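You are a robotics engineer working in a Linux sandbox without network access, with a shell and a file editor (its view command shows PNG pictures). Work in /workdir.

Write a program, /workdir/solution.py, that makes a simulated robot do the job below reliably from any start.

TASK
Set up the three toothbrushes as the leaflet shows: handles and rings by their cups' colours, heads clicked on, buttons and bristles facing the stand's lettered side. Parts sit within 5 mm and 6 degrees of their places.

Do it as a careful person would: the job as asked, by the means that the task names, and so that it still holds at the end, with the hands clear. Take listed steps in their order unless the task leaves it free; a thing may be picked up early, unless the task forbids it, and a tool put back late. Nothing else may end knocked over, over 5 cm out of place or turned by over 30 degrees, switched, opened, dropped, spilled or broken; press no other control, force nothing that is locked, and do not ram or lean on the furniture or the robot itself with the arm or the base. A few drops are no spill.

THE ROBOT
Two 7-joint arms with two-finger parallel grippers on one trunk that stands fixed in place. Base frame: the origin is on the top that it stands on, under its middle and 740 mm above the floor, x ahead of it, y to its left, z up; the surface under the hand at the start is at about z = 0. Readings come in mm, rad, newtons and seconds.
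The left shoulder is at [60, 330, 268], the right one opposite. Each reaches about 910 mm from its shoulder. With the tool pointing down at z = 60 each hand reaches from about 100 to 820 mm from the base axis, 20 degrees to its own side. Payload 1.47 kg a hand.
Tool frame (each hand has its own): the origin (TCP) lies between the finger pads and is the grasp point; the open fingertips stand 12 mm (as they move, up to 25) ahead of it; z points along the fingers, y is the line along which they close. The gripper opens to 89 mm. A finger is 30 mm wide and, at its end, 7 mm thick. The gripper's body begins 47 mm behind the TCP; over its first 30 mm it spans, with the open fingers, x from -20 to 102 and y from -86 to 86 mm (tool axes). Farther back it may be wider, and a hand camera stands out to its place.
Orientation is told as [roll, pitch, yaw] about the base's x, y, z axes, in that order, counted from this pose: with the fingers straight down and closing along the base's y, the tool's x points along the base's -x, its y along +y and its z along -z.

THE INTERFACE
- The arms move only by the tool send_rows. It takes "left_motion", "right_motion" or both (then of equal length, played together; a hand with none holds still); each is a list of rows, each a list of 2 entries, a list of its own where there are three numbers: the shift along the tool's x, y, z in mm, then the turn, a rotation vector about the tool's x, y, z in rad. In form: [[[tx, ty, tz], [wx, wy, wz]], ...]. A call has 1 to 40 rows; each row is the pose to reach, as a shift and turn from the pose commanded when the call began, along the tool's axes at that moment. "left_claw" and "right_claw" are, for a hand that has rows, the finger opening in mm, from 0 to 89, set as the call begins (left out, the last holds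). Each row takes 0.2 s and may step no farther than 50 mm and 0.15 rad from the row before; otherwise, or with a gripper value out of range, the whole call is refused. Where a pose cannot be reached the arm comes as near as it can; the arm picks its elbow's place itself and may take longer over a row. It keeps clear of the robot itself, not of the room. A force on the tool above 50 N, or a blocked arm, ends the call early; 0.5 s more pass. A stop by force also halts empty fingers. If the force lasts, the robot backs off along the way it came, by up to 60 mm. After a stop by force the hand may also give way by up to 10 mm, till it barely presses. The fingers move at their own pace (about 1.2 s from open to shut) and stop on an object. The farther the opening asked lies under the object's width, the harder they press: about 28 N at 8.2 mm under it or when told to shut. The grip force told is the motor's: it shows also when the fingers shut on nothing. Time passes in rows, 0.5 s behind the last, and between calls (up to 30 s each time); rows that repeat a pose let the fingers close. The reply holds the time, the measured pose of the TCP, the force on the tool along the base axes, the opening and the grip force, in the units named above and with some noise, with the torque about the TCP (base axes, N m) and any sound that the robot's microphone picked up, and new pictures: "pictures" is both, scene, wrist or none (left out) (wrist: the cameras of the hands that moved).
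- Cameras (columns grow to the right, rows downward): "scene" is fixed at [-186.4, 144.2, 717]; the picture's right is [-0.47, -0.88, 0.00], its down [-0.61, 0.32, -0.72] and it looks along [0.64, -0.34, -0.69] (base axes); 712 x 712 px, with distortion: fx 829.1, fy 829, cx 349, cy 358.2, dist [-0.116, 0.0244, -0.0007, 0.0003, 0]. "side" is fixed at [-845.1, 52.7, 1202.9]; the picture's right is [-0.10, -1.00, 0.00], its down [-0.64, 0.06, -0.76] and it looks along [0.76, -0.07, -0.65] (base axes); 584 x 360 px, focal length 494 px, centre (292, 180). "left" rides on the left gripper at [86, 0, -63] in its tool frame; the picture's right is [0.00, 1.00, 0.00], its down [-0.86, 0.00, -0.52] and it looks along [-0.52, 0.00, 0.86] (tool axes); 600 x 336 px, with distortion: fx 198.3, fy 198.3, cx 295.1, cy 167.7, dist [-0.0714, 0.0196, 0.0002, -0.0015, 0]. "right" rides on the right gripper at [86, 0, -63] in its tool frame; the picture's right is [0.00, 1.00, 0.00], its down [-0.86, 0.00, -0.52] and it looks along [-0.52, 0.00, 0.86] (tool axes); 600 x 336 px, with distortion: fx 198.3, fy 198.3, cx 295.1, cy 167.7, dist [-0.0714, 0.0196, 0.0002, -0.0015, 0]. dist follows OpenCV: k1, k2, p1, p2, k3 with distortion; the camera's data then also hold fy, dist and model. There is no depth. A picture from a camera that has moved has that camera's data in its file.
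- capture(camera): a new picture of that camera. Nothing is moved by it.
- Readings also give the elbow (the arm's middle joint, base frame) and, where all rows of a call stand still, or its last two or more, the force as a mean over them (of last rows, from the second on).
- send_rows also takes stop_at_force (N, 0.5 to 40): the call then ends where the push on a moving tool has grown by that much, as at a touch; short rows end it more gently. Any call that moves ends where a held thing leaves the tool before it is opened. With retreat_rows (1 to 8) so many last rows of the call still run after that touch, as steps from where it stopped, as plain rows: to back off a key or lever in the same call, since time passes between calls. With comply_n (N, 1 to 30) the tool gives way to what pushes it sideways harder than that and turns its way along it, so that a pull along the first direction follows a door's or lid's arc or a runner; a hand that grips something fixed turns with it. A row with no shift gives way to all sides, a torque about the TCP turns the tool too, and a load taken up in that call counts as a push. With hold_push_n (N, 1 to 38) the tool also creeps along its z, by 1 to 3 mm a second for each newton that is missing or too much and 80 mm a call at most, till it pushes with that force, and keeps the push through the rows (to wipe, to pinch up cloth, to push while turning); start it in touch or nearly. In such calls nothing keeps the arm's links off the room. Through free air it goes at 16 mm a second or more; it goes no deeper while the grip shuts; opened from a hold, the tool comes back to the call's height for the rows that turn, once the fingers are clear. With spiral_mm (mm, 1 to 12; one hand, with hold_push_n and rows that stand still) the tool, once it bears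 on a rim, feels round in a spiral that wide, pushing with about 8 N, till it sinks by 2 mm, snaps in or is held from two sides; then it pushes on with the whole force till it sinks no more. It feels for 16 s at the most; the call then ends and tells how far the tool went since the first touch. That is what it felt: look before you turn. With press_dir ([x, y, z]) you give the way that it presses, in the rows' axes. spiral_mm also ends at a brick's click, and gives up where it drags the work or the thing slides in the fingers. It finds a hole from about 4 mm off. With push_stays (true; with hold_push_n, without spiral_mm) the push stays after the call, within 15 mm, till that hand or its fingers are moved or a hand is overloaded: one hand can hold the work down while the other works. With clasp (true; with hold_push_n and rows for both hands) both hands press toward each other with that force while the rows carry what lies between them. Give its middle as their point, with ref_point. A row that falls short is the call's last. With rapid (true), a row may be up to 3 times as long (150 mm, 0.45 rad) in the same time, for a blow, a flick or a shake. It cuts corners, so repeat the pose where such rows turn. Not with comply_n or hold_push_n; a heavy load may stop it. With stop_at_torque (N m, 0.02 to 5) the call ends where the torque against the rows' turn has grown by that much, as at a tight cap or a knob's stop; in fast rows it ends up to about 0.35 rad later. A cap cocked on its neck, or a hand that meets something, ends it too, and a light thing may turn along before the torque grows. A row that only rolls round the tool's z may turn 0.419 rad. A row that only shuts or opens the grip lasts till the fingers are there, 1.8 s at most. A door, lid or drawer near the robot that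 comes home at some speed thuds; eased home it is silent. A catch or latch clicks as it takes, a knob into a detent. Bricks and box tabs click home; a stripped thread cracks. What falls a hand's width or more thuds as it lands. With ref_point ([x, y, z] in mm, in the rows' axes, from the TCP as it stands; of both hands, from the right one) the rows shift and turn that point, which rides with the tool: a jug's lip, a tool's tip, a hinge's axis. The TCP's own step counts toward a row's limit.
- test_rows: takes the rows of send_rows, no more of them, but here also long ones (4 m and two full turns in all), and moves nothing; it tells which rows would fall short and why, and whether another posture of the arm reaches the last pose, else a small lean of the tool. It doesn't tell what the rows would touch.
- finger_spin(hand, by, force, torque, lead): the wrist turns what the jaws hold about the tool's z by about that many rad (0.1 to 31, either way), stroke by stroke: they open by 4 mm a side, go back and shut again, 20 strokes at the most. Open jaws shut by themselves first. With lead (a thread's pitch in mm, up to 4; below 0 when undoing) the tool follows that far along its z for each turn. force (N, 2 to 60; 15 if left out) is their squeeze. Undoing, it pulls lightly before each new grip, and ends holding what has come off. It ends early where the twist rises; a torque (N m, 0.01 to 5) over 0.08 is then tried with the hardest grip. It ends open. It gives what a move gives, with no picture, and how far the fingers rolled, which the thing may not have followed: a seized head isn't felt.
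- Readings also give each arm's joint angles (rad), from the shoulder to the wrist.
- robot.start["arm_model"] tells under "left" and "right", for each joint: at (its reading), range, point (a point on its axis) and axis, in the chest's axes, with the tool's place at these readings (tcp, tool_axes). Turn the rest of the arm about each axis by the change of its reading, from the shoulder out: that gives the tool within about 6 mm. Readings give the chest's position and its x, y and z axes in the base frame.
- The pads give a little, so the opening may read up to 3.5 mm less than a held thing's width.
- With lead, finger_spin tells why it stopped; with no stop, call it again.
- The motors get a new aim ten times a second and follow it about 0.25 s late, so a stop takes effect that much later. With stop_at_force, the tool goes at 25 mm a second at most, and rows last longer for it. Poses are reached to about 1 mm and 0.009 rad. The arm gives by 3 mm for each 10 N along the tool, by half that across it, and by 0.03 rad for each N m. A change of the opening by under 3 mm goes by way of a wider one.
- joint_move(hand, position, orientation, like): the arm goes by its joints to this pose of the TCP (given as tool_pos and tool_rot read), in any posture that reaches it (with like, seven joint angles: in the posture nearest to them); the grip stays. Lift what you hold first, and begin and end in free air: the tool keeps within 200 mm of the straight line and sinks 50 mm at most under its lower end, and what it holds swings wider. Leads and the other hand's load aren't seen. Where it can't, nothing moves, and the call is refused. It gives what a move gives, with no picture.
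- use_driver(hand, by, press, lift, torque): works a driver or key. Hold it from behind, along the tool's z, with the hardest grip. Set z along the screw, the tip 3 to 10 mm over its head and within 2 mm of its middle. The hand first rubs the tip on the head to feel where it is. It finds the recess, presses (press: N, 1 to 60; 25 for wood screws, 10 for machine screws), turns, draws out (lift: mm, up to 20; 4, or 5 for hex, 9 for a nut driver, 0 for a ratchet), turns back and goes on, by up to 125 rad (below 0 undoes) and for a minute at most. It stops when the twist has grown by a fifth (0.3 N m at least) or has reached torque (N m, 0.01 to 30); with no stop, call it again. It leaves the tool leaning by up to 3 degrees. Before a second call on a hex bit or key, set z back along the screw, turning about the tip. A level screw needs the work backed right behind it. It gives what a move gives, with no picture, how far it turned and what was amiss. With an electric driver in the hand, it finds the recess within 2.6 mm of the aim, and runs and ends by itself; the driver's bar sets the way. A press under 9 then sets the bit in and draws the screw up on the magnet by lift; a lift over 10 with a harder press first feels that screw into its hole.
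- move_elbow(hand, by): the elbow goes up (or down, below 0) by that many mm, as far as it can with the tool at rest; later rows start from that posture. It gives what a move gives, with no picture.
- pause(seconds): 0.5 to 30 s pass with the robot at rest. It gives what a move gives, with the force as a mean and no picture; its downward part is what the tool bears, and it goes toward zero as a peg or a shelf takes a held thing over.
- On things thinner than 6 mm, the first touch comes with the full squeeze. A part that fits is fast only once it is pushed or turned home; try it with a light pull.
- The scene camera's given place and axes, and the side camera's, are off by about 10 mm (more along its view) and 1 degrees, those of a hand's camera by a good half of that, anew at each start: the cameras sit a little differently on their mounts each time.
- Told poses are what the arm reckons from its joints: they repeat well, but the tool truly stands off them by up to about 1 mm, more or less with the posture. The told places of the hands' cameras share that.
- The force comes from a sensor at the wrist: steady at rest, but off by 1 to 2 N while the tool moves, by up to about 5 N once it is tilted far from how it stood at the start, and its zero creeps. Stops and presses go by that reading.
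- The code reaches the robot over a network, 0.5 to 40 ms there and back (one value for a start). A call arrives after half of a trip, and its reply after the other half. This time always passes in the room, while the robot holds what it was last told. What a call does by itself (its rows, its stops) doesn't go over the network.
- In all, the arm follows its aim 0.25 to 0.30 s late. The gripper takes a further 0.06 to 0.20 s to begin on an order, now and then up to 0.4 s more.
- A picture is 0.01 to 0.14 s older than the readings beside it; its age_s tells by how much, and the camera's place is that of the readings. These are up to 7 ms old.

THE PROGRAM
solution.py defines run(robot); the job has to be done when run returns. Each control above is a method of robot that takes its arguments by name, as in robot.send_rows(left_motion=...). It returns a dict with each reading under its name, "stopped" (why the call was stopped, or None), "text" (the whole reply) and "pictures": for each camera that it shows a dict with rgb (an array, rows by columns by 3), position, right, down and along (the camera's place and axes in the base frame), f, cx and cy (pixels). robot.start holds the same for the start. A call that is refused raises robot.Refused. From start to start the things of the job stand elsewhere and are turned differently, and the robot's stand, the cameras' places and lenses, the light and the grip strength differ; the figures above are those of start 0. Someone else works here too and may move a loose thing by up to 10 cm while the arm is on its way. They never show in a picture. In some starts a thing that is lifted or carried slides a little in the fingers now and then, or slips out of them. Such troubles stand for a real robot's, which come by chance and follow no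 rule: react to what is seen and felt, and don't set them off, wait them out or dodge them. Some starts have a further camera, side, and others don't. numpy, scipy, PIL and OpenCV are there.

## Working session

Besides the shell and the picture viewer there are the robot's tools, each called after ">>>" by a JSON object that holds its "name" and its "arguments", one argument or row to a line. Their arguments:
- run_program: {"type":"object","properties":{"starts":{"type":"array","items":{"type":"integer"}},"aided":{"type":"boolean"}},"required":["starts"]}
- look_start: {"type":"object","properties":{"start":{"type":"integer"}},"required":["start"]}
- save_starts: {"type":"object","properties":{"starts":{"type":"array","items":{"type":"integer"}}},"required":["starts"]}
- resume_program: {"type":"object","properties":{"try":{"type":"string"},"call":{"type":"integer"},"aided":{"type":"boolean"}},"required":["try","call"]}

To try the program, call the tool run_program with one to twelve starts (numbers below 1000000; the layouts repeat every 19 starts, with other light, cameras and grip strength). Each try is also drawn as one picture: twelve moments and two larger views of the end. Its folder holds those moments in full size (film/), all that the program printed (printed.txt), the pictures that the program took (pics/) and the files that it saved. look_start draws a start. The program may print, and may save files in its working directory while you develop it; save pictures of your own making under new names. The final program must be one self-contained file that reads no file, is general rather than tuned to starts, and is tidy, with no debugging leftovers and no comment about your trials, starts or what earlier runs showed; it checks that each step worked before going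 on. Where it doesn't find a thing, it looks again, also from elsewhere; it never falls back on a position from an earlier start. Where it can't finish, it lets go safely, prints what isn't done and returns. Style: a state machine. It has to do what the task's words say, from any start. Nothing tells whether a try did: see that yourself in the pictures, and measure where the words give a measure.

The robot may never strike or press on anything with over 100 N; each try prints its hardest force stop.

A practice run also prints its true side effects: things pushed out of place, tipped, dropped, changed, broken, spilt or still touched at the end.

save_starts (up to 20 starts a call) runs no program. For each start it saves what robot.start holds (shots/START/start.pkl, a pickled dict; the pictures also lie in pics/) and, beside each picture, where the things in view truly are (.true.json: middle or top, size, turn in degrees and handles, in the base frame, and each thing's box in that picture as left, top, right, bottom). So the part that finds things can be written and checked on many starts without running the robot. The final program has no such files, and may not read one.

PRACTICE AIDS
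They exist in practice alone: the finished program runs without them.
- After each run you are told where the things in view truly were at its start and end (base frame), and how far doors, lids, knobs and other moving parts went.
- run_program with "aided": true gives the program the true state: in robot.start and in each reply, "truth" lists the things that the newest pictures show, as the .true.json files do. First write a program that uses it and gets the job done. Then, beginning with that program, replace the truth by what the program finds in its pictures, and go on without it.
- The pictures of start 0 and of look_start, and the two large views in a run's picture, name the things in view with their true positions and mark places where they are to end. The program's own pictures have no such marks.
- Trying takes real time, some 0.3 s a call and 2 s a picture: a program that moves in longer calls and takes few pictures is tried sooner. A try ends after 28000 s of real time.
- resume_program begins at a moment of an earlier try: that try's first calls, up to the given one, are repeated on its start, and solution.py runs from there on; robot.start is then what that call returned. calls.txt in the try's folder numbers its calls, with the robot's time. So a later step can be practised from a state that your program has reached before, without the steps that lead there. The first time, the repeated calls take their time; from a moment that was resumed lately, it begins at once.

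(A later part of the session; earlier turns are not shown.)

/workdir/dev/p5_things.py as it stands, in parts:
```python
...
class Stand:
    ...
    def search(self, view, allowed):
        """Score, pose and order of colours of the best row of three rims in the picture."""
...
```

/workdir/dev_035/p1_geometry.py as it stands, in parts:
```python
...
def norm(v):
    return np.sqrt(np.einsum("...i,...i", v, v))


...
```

View /tmp/a.png

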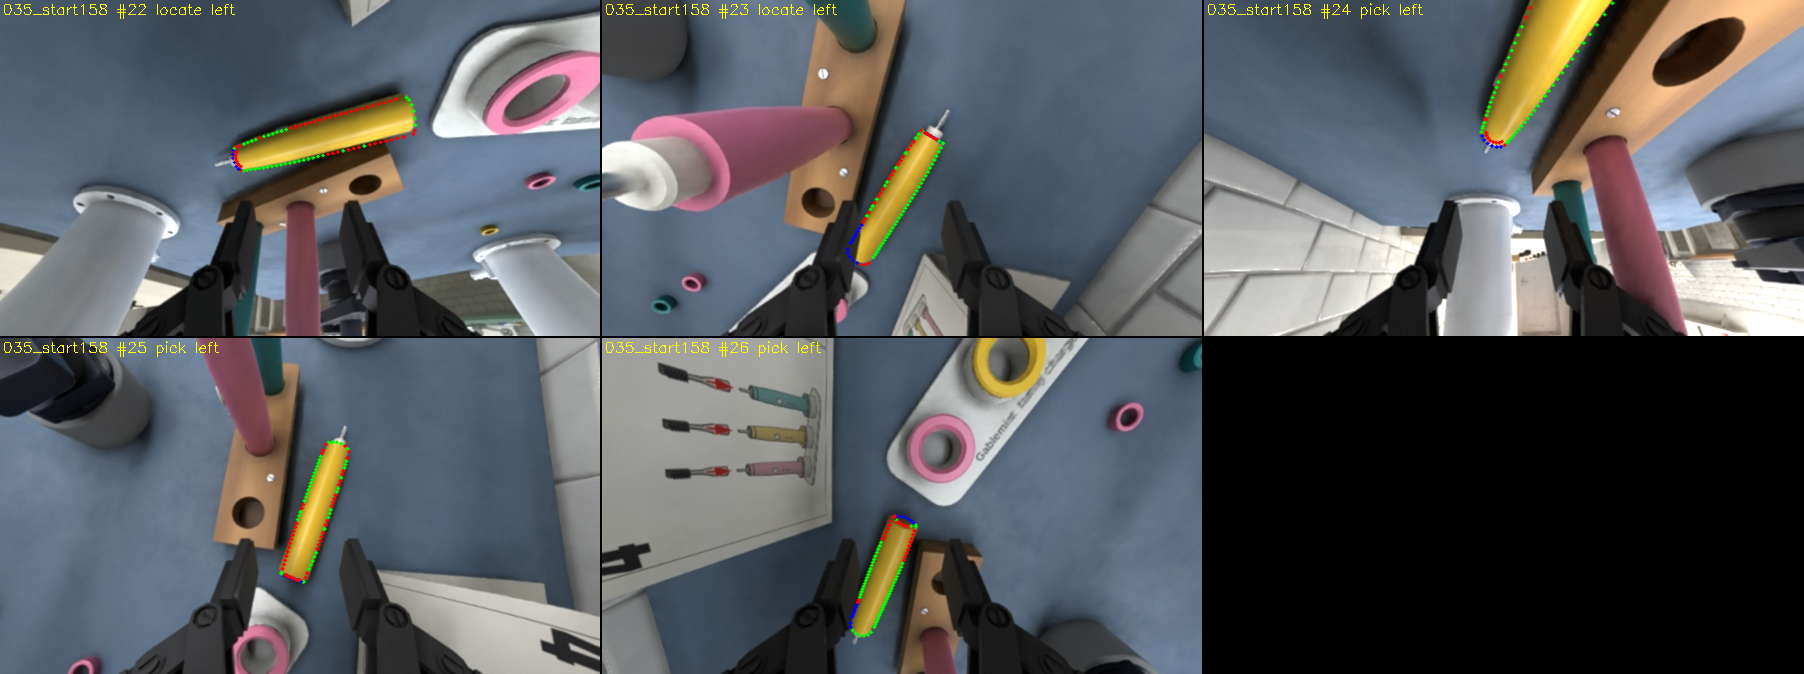

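```bash
cd /workdir; cat dev/t15.py | head -30 | cut -c1-200; sed -n 1,60p dev/off.py | cut -c1-220; grep -h 'LYING x' runs/03[0-5]_*/printed.txt | grep -c handle; grep 'LYING x' runs/0[23]*/printed.txt | python3 -c "
import sys,re,numpy as np
for l in sys.stdin:
    m=re.search(r'err \[(.*?)\] yaw (\S+)',l)
    if m and 'handle' in l.split('LYING')[0] and 'head' not in l:
        e=np.array(m[1].split(),float)
        if np.linalg.norm(e)>12: print(l[5:150].rstrip())
"
```

```text
# replay of the route search:  run time
exec(open('/workdir/dev/off.py').read().replace("os.path.dirname(__file__)","'/workdir/dev'"))
def state_at(d,t):
    J,V=load_run(d); E=pickle.load(open(d+'/elb.pkl','rb'))
    sv=[setview(v) for v in V if v.log['state'] in('survey','calibrate')]
    last=[v for v in V if v.log['time']<=t][-1]
    for v in V:
        if v.log['cal'] and v.log['time']<=t: setview(v)
    for a in J.arms: a.calibrated=True
    restore(J,last); J.bench.map_room(sv,BARE_RACK)
    for a in J.arms:
        e=[e for e in E if e[0]==a.name and e[5]<=t][-1]
        a.pose=a.command=Pose(e[1],Rotation.from_euler('xyz',e[2]).as_matrix()@TOOL_DOWN); a.roll=e[4][6]*a.roll_sign; a.gap=52
        if a.name==last.log['arm']: J.arm=a
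    J.part=part_named(J,last.log['part']); return J,V,last
def why(arm,goal,solids,gap):
    start=arm.command; carried=True
    print('ends',arm.clearance([start,goal],solids,gap,carried).min(0),'strain',arm.strain([start,goal]),'spins',np.degrees(arm.spins(goal)),'roll',arm.roll,posture(arm.shoulder,*stacked([start,goal])
    for spin in arm.spins(goal):
      for height in (max(start.p[2],goal.p[2]),260,300,345):
        for bulge in (0,70,-70):
            over=[Pose((*p.p[:2],height),p.R) for p in (start,goal)]
            poses=stretch(start,over[0],30)+stretch(*over,30,spin,bulge)+stretch(over[1],goal,30)
            c=arm.clearance(poses,solids,gap,carried)[1:]; i,k=np.unravel_index(c.argmin(),c.shape)
            print(round(height),bulge,'strain',arm.strain(poses).max().round(2),'clear',c.min().round(1),i,type(solids[i]).__name__,getattr(solids[i],'name',''),k,len(poses))
import sys, json, glob, pickle, os
from PIL import Image
_here=os.path.dirname(__file__)
for _f in sorted(glob.glob(_here+'/p[0-9]_*.py')): exec(open(_f).read(),globals())
if 'finger_boxes' not in globals(): exec(open(_here+'/tmp_fing.py').read(),globals())
NOM=Pose([86,0,-63.2],np.column_stack([[0,1,0],[-.8559,0,-.5171],[-.5171,0,.8559]]))
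class FakeArm:
    def __init__(s,name='x'): s.mount=Pose(); s.calibrated=False; s.balance=np.ones(3); s.name=name
def rawview(path,arm,gap):
    c=json.load(open(path+'.json')); c['rgb']=cv2.imread(path+'.png')[:,:,::-1].copy()
    arm.pose=Pose(c['position'],np.column_stack([c[k] for k in ('right','down','along')]))@NOM.inverse(); arm.gap=gap
    v=View(c,arm); v.path=path; return v
def draw(view,edges,scale=4,pad=12,box=None,reach=2):
    px=view.project(np.concatenate([e.points for e in edges])) if edges else np.zeros((0,2))
    if box is None:
        ok=(px>0).all(1)&(px<np.array([600,336])).all(1); q=px[ok] if ok.any() else np.array([[300,168.]])
        lo=np.maximum(q.min(0)-pad,0).astype(int); hi=np.minimum(q.max(0)+pad,np.array([600,336])).astype(int)
    else: lo=np.array(box[:2]); hi=np.array(box[2:])
    im=cv2.resize(np.clip(view.rgb[lo[1]:hi[1],lo[0]:hi[0]],0,255).astype(np.uint8),None,fx=scale,fy=scale,interpolation=cv2.INTER_CUBIC)
    if edges:
        t,n,w=find_edges(view,edges,reach)
        for p,q,ww in zip(px,t,w):
            good=ww>0 and norm(p-q)<.9
            cv2.circle(im,tuple(np.round(((p-lo+.5)*scale-.5)*4).astype(int)),5,(0,255,0) if good else ((0,0,255) if np.isnan(ww) else (255,0,0)),-1,cv2.LINE_AA,2)
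    return im
def sheet(ims,out='/tmp/a.png',W=1900):
    x=y=h=0; pos=[]
    for im in ims:
        if x+im.shape[1]>W and x>0: x=0; y+=h+2; h=0
        pos.append((x,y)); x+=im.shape[1]+2; h=max(h,im.shape[0])
    M=Image.new('RGB',(min(W,max(p[0]+i.shape[1] for p,i in zip(pos,ims))),y+h))
    for im,p in zip(ims,pos): M.paste(Image.fromarray(im),p)
    M.save(out)
np.set_printoptions(precision=2,suppress=True,linewidth=170)

def survey_views(d):
    arms={n:FakeArm(n) for n in ('left','right')}
    P=[f[:-4] for f in sorted(glob.glob(d+'/pics/*.png')) if '000_' not in f]
    return [rawview(p,arms[p.split('_')[-1]],88.8) for p in P]
def truth(i):
    T={}
    for f in glob.glob(f'/workdir/shots/{i%19}/pics/*.true.json'):
        for t in json.load(open(f))['things']: T[(t['name'],tuple(t['centre']))]=t
    return list(T.values())

class FakeRobot:
    class Refused(Exception): pass
    def __init__(s,i): s.start=pickle.load(open(f'/workdir/shots/{i%19}/start.pkl','rb'))
    def test_rows(s,**k): return {'text':'every row is in reach'}
def load_run(d):
    """Job + views of a shim run."""
    i=int(d.rstrip('/').split('start')[-1]); J=Job(FakeRobot(i)); L=pickle.load(open(d+'/log.pkl','rb'))
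    P=[f[:-4] for f in sorted(glob.glob(d+'/pics/*.png'),key=lambda f:int(os.path.basename(f).split('_')[0])) if not os.path.basename(f).startswith('000_')]
    arms={a.name:a for a in J.arms}; V=[]
    for p,l in zip(P,L):
        a=arms[l['arm']]; c=json.load(open(p+'.json')); c['rgb']=cv2.imread(p+'.png')[:,:,::-1].copy()
        a.pose=a.command=Pose(*l['tool']); a.gap=l['gap']; a.mount=Pose(*l['mount']); a.calibrated=l['cal']
        v=View(c,a); v.log=l; v.path=p; v.k=len(V); V.append(v)
    return J,V
def restore(J,v):
84
025_start23/printed.txt:    #30 teal handle LYING x1 a=0.77 at [213.1 362.1  13.5] err [ 7.1 28.1  1.5] yaw 0.9 tilt 88.0/91
025_start23/printed.txt:    #31 teal handle LYING x2 a=0.84 at [213.1 361.5  13.4] err [ 7.1 27.5  1.4] yaw 1.2 tilt 86.8/91
025_start23/printed.txt:    #32 teal handle LYING x3 a=0.78 at [213.3 361.9  13.3] err [ 7.3 27.9  1.3] yaw 1.2 tilt 87.9/91
026_start24/printed.txt:    #0 pink handle LYING x1 a=0.85 at [80.6 82.2 50.1] err [17.6 21.2 -3.9] yaw 157.1 tilt 111.6/59
027_start24/printed.txt:    #0 pink handle LYING x1 a=0.81 at [70.7 62.4 67.3] err [ 7.7  1.4 13.3] yaw -15.6 tilt 51.0/59
027_start24/printed.txt:    #1 pink handle LYING x2 a=0.71 at [75.8 81.1 41.1] err [ 12.8  20.1 -12.9] yaw 158.4 tilt 116.6/59
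027_start24/printed.txt:    #2 pink handle LYING x3 a=0.52 at [76.1 81.  41.3] err [ 4.1 28.   0.3] yaw 166.8 tilt 116.0/70
027_start24/printed.txt:    #3 pink handle LYING x3 a=0.51 at [76.2 81.1 41.3] err [ 4.2 28.1  0.3] yaw 166.8 tilt 115.9/70
027_start24/printed.txt:    #4 pink handle LYING x1 a=0.87 at [72.2 61.7 54.6] err [ 0.2  8.7 13.6] yaw -3.6 tilt 57.9/70
027_start24/printed.txt:    #5 pink handle LYING x2 a=0.78 at [86.7 89.5 26.3] err [ 13.7  37.5 -13.7] yaw 178.8 tilt 107.9/71
027_start24/printed.txt:    #6 pink handle LYING x3 a=0.52 at [86.1 87.1 27. ] err [ 6.1 42.1 15. ] yaw 173.3 tilt 107.8/91
028_start24/printed.txt:    #0 pink handle LYING x1 a=0.80 at [68.8 62.1 64.9] err [ 5.8  1.1 10.9] yaw -16.5 tilt 52.9/59
028_start24/printed.txt:    #2 pink handle LYING x3 a=0.62 at [67.  59.9 59.6] err [-13.   13.9  47.6] yaw -15.4 tilt 56.8/91
032_start34/printed.txt:    #26 pink handle LYING x1 a=0.84 at [372.4 464.   37.9] err [-6.6  6.   9.9] yaw 4.7 tilt 109.8/108
032_start37/printed.txt:    #53 teal handle LYING x1 a=0.87 at [752.5 159.5  13.4] err [ 8.5 26.5  1.4] yaw 0.5 tilt 86.9/91
032_start37/printed.txt:    #54 teal handle LYING x2 a=0.93 at [752.6 159.5  13.4] err [ 8.6 26.5  1.4] yaw 0.6 tilt 86.6/91
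032_start39/printed.txt:    #48 pink handle LYING x1 a=0.47 at [332.6 172.4  13.8] err [ 33.6 -27.6 -69.2] yaw 114.5 tilt 91.2/0
032_start39/printed.txt:    #49 pink handle LYING x1 a=0.05 at [330.7 172.3  13.7] err [ -40.3 -170.7    1.7] yaw -163.2 tilt 89.5/91
032_start39/printed.txt:    #50 pink handle LYING x1 a=0.04 at [351.1 150.8  13.7] err [ -35.9 -202.2    1.7] yaw 18.7 tilt 89.9/91
032_start39/printed.txt:    #54 pink handle LYING x1 a=0.06 at [365.6 362.5  13.7] err [-21.4   9.5   1.7] yaw -174.0 tilt 89.9/91
032_start39/printed.txt:    #58 pink handle LYING x1 a=0.13 at [377.1 370.4  13.7] err [-9.9 17.4  1.7] yaw 178.6 tilt 89.9/91
032_start39/printed.txt:    #68 pink handle LYING x1 a=0.55 at [410.5 310.4  23.1] err [ 23.5 -42.6  11.1] yaw -171.5 tilt 72.4/91
032_start39/printed.txt:    #87 pink handle LYING x1 a=0.07 at [406.6 -26.5  13.7] err [  19.6 -379.5    1.7] yaw -77.2 tilt 89.8/91
032_start39/printed.txt:    #88 pink handle LYING x1 a=0.09 at [423.2  -5.4   9.9] err [  36.2 -358.4   -2.1] yaw 94.9 tilt 107.2/91
032_start39/printed.txt:    #89 pink handle LYING x1 a=0.18 at [404.4 -18.4  16.1] err [  17.4 -371.4    4.1] yaw -89.0 tilt 66.1/91
032_start42/printed.txt:    #24 pink handle LYING x1 a=0.84 at [342.7 477.1  33.5] err [-9.3  3.1  9.5] yaw -147.4 tilt 107.4/104
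032_start43/printed.txt:    #51 teal handle LYING x1 a=0.40 at [ 39.5 240.9  13.7] err [-38.5  42.9 -74.3] yaw 76.4 tilt 89.7/0
032_start43/printed.txt:    #52 teal handle LYING x1 a=0.76 at [ 64.  217.1  68.8] err [-14.   19.1 -19.2] yaw 73.9 tilt 135.5/0
032_start43/printed.txt:    #53 teal handle LYING x2 a=0.46 at [ 67.6 211.2  77.4] err [-10.4  13.2 -10.6] yaw 75.5 tilt 153.0/0
032_start43/printed.txt:    #54 teal handle LYING x2 a=0.43 at [ 68.1 210.5  77.9] err [ -9.9  12.5 -10.1] yaw 75.6 tilt 154.0/0
035_start150/printed.txt:    #33 teal handle LYING x1 a=0.73 at [254.3 -65.9  13.9] err [18.3 22.1 -6.1] yaw -158.2 tilt 89.4/85
035_start150/printed.txt:    #35 teal handle LYING x3 a=0.71 at [252.  -65.   16.2] err [16.  23.  -3.8] yaw -163.3 tilt 94.4/85
035_start150/printed.txt:    #36 teal handle LYING x3 a=0.73 at [252.1 -64.8  15.2] err [16.1 23.2 -4.8] yaw -163.6 tilt 94.4/85
035_start158/printed.txt:    #24 yellow handle LYING x3 a=0.87 at [253.4 106.5  14.9] err [ 14.4 -24.5   2.9] yaw 178.0 tilt 86.5/91
035_start158/printed.txt:    #25 yellow handle LYING x3 a=0.90 at [253.2 106.6  14.6] err [ 14.2 -24.4   2.6] yaw 177.8 tilt 86.5/91
035_start158/printed.txt:    #26 yellow handle LYING x3 a=0.87 at [253.2 106.1  14.1] err [ 14.2 -24.9   2.1] yaw 177.6 tilt 87.1/91
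```

```bash
cd /workdir; cat dev/p2_view.py
```

```text
# ----------------------------------------------------------------------------
# Pictures and model fitting
# ----------------------------------------------------------------------------

NEAR_EDGES = (6, 4, 2.5, 2)     # how far (pixels) an edge is sought in each round of a fit
BENCH_RGB = np.array([84.0, 100.0, 118.0])
# Mixes of red, green and blue in which each paint stands out from its surroundings.
CHANNELS = {"pink": (1, -2, 1), "yellow": (0, 1, -1), "teal": (-1, 1, 0), "blue": (-1, 0, 1)}
# Ranges of hue (degrees), saturation and value of each paint.
PAINTS = {"pink": ((305, 0.19, 45), (360, 1, 999)), "yellow": ((39, 0.36, 45), (75, 1, 999)),
          "teal": ((160, 0.25, 28), (195, 1, 999)), "blue": ((196, 0.47, 45), (235, 1, 999)),
          "wood": ((12, 0.38, 45), (38, 1, 999)), "bench": ((192, 0.17, 45), (235, 0.5, 190)),
          "white": ((0, 0, 105), (360, 0.17, 999)), "grey": ((0, 0, 60), (360, 0.24, 999))}


class View:
    """A picture of a hand camera, with the tool's pose and opening at that moment."""

    def __init__(self, picture, arm):
        self.arm, self.tool, self.gap = arm, arm.pose, arm.gap
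        axes = np.column_stack([picture[k] for k in ("right", "down", "along")])
        self.told = Pose(picture["position"], Rotation.from_matrix(axes).as_matrix())
        self.focal = np.array([picture["f"], picture.get("fy", picture["f"])], float)
        self.centre = np.array([picture["cx"], picture["cy"]], float)
        self.dist = np.array(picture.get("dist", np.zeros(5)), float)
        rgb = cv2.GaussianBlur(picture["rgb"].astype(np.float32), (0, 0), 0.6)
        # Colours are balanced on the bench's top, which is what looks blue beside the palest things.
        pale = rgb.min(2) * (rgb.max(2) < 250)
        red, green, blue = (rgb / np.median(rgb[pale >= np.percentile(pale, 97)], axis=0)).transpose(2, 0, 1)
        bench = (blue > 1.2 * red) & (blue > 1.03 * green) & (green > red) & (rgb[..., 1] > 45)
        if bench.mean() > 0.05:
            arm.balance = BENCH_RGB / np.median(rgb[bench], axis=0)
        self.rgb = rgb * arm.balance.astype(np.float32)
        self.hsv = cv2.cvtColor(self.rgb, cv2.COLOR_RGB2HSV)

    @property
    def camera(self):
        return self.told @ self.arm.mount

    def project(self, points):
        """Pixels of the points; those behind or far beside the camera fall outside the picture."""
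        q = self.camera.local(points)
        x, y = np.moveaxis(np.clip(q[..., :2] / np.maximum(q[..., 2:], 1e-3), -3, 3), -1, 0)
        k1, k2, p1, p2, k3 = self.dist
        r2 = x * x + y * y
        gain = 1 + r2 * (k1 + r2 * (k2 + r2 * k3))
        uv = np.stack([x * gain + 2 * p1 * x * y + p2 * (r2 + 2 * x * x),
                       y * gain + 2 * p2 * x * y + p1 * (r2 + 2 * y * y)], -1)
        return np.where(q[..., 2:] > 1, uv * self.focal + self.centre, -1e3)

    def rays(self, pixels):
        matrix = np.array([[self.focal[0], 0, self.centre[0]], [0, self.focal[1], self.centre[1]], [0, 0, 1]])
        xy = cv2.undistortPoints(pixels[:, None].astype(float), matrix, self.dist)[:, 0] if len(pixels) else pixels
        return unit(np.column_stack([xy, np.ones(len(xy))]) @ self.camera.R.T)

    def channel(self, name):
        if name == "white":
            return 2 * self.rgb.min(2) - self.rgb.max(2)
        return 400 * (self.rgb @ np.array(CHANNELS[name], np.float32)) / (self.rgb.sum(2) + 60)

    def paint(self, name):
        """1 where the picture has this paint, else 0."""
        return cv2.inRange(self.hsv, *PAINTS[name]).astype(np.float32) / 255

    def open_area(self):
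        """1 where the hand's own fingers don't hide the scene."""
        area = np.ones(self.rgb.shape[:2], np.float32)
        for low, high in finger_boxes(self.gap):
            corners = self.project(self.tool(lattice(*zip(low, high))))
            cv2.fillConvexPoly(area, cv2.convexHull(np.round(corners).astype(np.int32)), 0)
        return area if self.arm.calibrated else cv2.erode(area, np.ones((31, 31)))

    def share(self, paint, points):
        """The share of each row of points that shows this paint; nan where many are hidden."""
        pixels = self.project(points)
        shown = sample(self.open_area(), pixels)
        share = np.sum(sample(self.paint(paint), pixels) * shown, -1) / np.maximum(shown.sum(-1), 1e-3)
        return np.where(shown.mean(-1) > 0.7, share, np.nan)

    def painted(self, paint, z, most, allowed):
        """Up to so many allowed places on the level z that show this paint."""
        rays, eye = self.rays(np.argwhere(self.paint(paint) * self.open_area())[:, ::-1]), self.camera.p
        rays = rays[rays[:, 2] < -0.3]
        places = eye + rays * (z - eye[2]) / rays[:, 2:]
        places = places[::len(places) // 20000 + 1]
        places = places[allowed(places)]
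        return places[::len(places) // most + 1]


def sample(image, pixels):
    """The image's values at the pixels; 0 outside."""
    flat = pixels.reshape(-1, 2).astype(np.float32)
    rows = np.pad(flat, ((0, 256 - len(flat) % 256), (0, 0))).reshape(-1, 256, 2)
    return cv2.remap(image, rows, None, cv2.INTER_LINEAR).ravel()[:len(flat)].reshape(pixels.shape[:-1])


class Edge:
    """A model's edge: points along it, and beside each a point on the side where the channel is high."""

    def __init__(self, channel, points, beside, valid=True):
        self.channel, self.points, self.beside = channel, points, beside
        self.valid = np.broadcast_to(valid, len(points))


def around(pose, radius, z, angles):
    return pose(level(angles) * np.asarray(radius, float)[..., None] + np.asarray(z, float)[..., None] * UP)


def arc(channel, pose, radius, z, middle, half, count, hole=False, rise=0.0):
    """Part of a circle about the pose's z, painted inside (outside for a hole) and toward rise."""
    angles = middle + np.linspace(-half, half, count)
    return Edge(channel, around(pose, radius, z, angles),
                around(pose, radius + (0.5 if hole else -0.5), z + rise, angles))


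def line(channel, pose, a, b, toward, count, valid=True):
    """A straight edge from a to b in the pose's frame, painted toward that side."""
    points = np.linspace(a, b, count)
    return Edge(channel, pose(points), pose(points + 0.5 * np.array(toward)), valid)


def flanks(channel, pose, profile, heights, eye):
    """The two sides of a turned body's outline; profile lists (z, radius)."""
    z, r = np.transpose(profile)
    radius = np.interp(heights, z, r)
    slope = np.interp(heights + 0.5, z, r) - np.interp(heights - 0.5, z, r)
    eye = pose.local(eye)
    cosine = (radius + slope * (eye[2] - heights)) / max(norm(eye[:2]), 1.0)
    offset = np.arccos(np.clip(cosine, -0.99, 0.99))
    return [Edge(channel, around(pose, radius, heights, a), around(pose, radius - 0.5, heights, a),
                 np.abs(cosine) < 0.8) for a in (bearing(eye) + offset, bearing(eye) - offset)]


def end_arc(channel, pose, radius, z, outward, eye, count=12, half=1.25):
    """The arc that closes a turned body's outline at its upper (outward 1) or lower (-1) end."""
    eye = pose.local(eye)
    face_seen = (eye[2] - z) * outward > 0
    return arc(channel, pose, radius, z, bearing(eye) + np.pi * face_seen, half, count, rise=-0.5 * outward)


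def find_edges(view, edges, reach):
    """For each edge point: the picture's edge near it, its normal, and a weight (0 for none, nan if hidden)."""
    steps = np.arange(-reach - 1, reach + 1.01, 0.5)
    middles = steps[2:-2]
    area, channels, found = view.open_area(), {}, []
    for edge in edges:
        if edge.channel not in channels:
            channels[edge.channel] = view.channel(edge.channel)
        pixels = view.project(edge.points)
        normal = unit(np.gradient(pixels, axis=0))[:, ::-1] * (1, -1)
        normal *= np.sign(np.sum(normal * (pixels - view.project(edge.beside)), 1))[:, None]
        values = sample(channels[edge.channel], pixels[:, None] + normal[:, None] * steps[:, None])
        fall = (values[:, :-4] + values[:, 1:-3] - values[:, 3:-1] - values[:, 4:]) / 3
        best = np.argmax(fall * (1 - 0.4 * (middles / reach) ** 2), 1)
        inner = np.clip(best, 1, len(middles) - 2)
        before, peak, after = (fall[np.arange(len(best)), inner + k] for k in (-1, 0, 1))
        shift = middles[inner] + 0.25 * np.clip((after - before) / np.maximum(2 * peak - before - after, 1e-3), -2, 2)
        weight = np.where((best == inner) & (peak > 4), np.minimum(peak / 15, 1), 0)
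        shown = edge.valid & (sample(area, pixels + normal) > 0.9) & (sample(area, pixels) > 0.9)
        found.append((pixels + normal * shift[:, None], normal, np.where(shown, weight, np.nan)))
    return [np.concatenate(column) for column in zip(*found)]


def agreement(view, edges):
    """The share of the unhidden edge points that lie on an edge of the picture."""
    target, _, weight = find_edges(view, edges, 2.5)
    near = norm(target - view.project(np.concatenate([edge.points for edge in edges]))) < 1.6
    shown = np.isfinite(weight)
    return np.sum(near & (np.nan_to_num(weight) > 0)) / max(shown.sum(), 0.25 * len(shown))


def fit(outline, views, spread, reaches=NEAR_EDGES):
    """The parameters x, near 0 within spread, that lay outline(x, view) on the views' edges."""
    spread = np.array(spread, float)
    x = np.zeros(len(spread))
    for reach in reaches:
        found = [find_edges(view, outline(x, view), reach) for view in views]
        target, normal, weight = (np.concatenate(column) for column in zip(*found))

        def misses(at):
            pixels = [view.project(np.concatenate([e.points for e in outline(at, view)])) for view in views]
            return np.sum((np.concatenate(pixels) - target) * normal, 1)

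        miss = misses(x)
        slopes = np.column_stack([(misses(x + step) - miss) * 100 for step in np.diag(spread / 100)])
        for scale in (reach / 2, reach / 4, reach / 5):
            trust = np.nan_to_num(weight) / (1 + (miss / scale) ** 2)
            step = np.linalg.solve(slopes.T * trust @ slopes + np.eye(len(x)), -slopes.T * trust @ miss - x / spread)
            x, miss = x + step * spread, miss + slopes @ step
    return x


def best_apart(scores, places, least, apart, most):
    """Indices of the best scores over least whose places lie apart from each other."""
    scores, chosen = np.nan_to_num(scores, nan=-1.0), []
    while len(chosen) < most and len(scores) and scores.max() > least:
        chosen.append(np.argmax(scores))
        scores = np.where(norm(places - places[chosen[-1]]) < apart, -1.0, scores)
    return chosen
```

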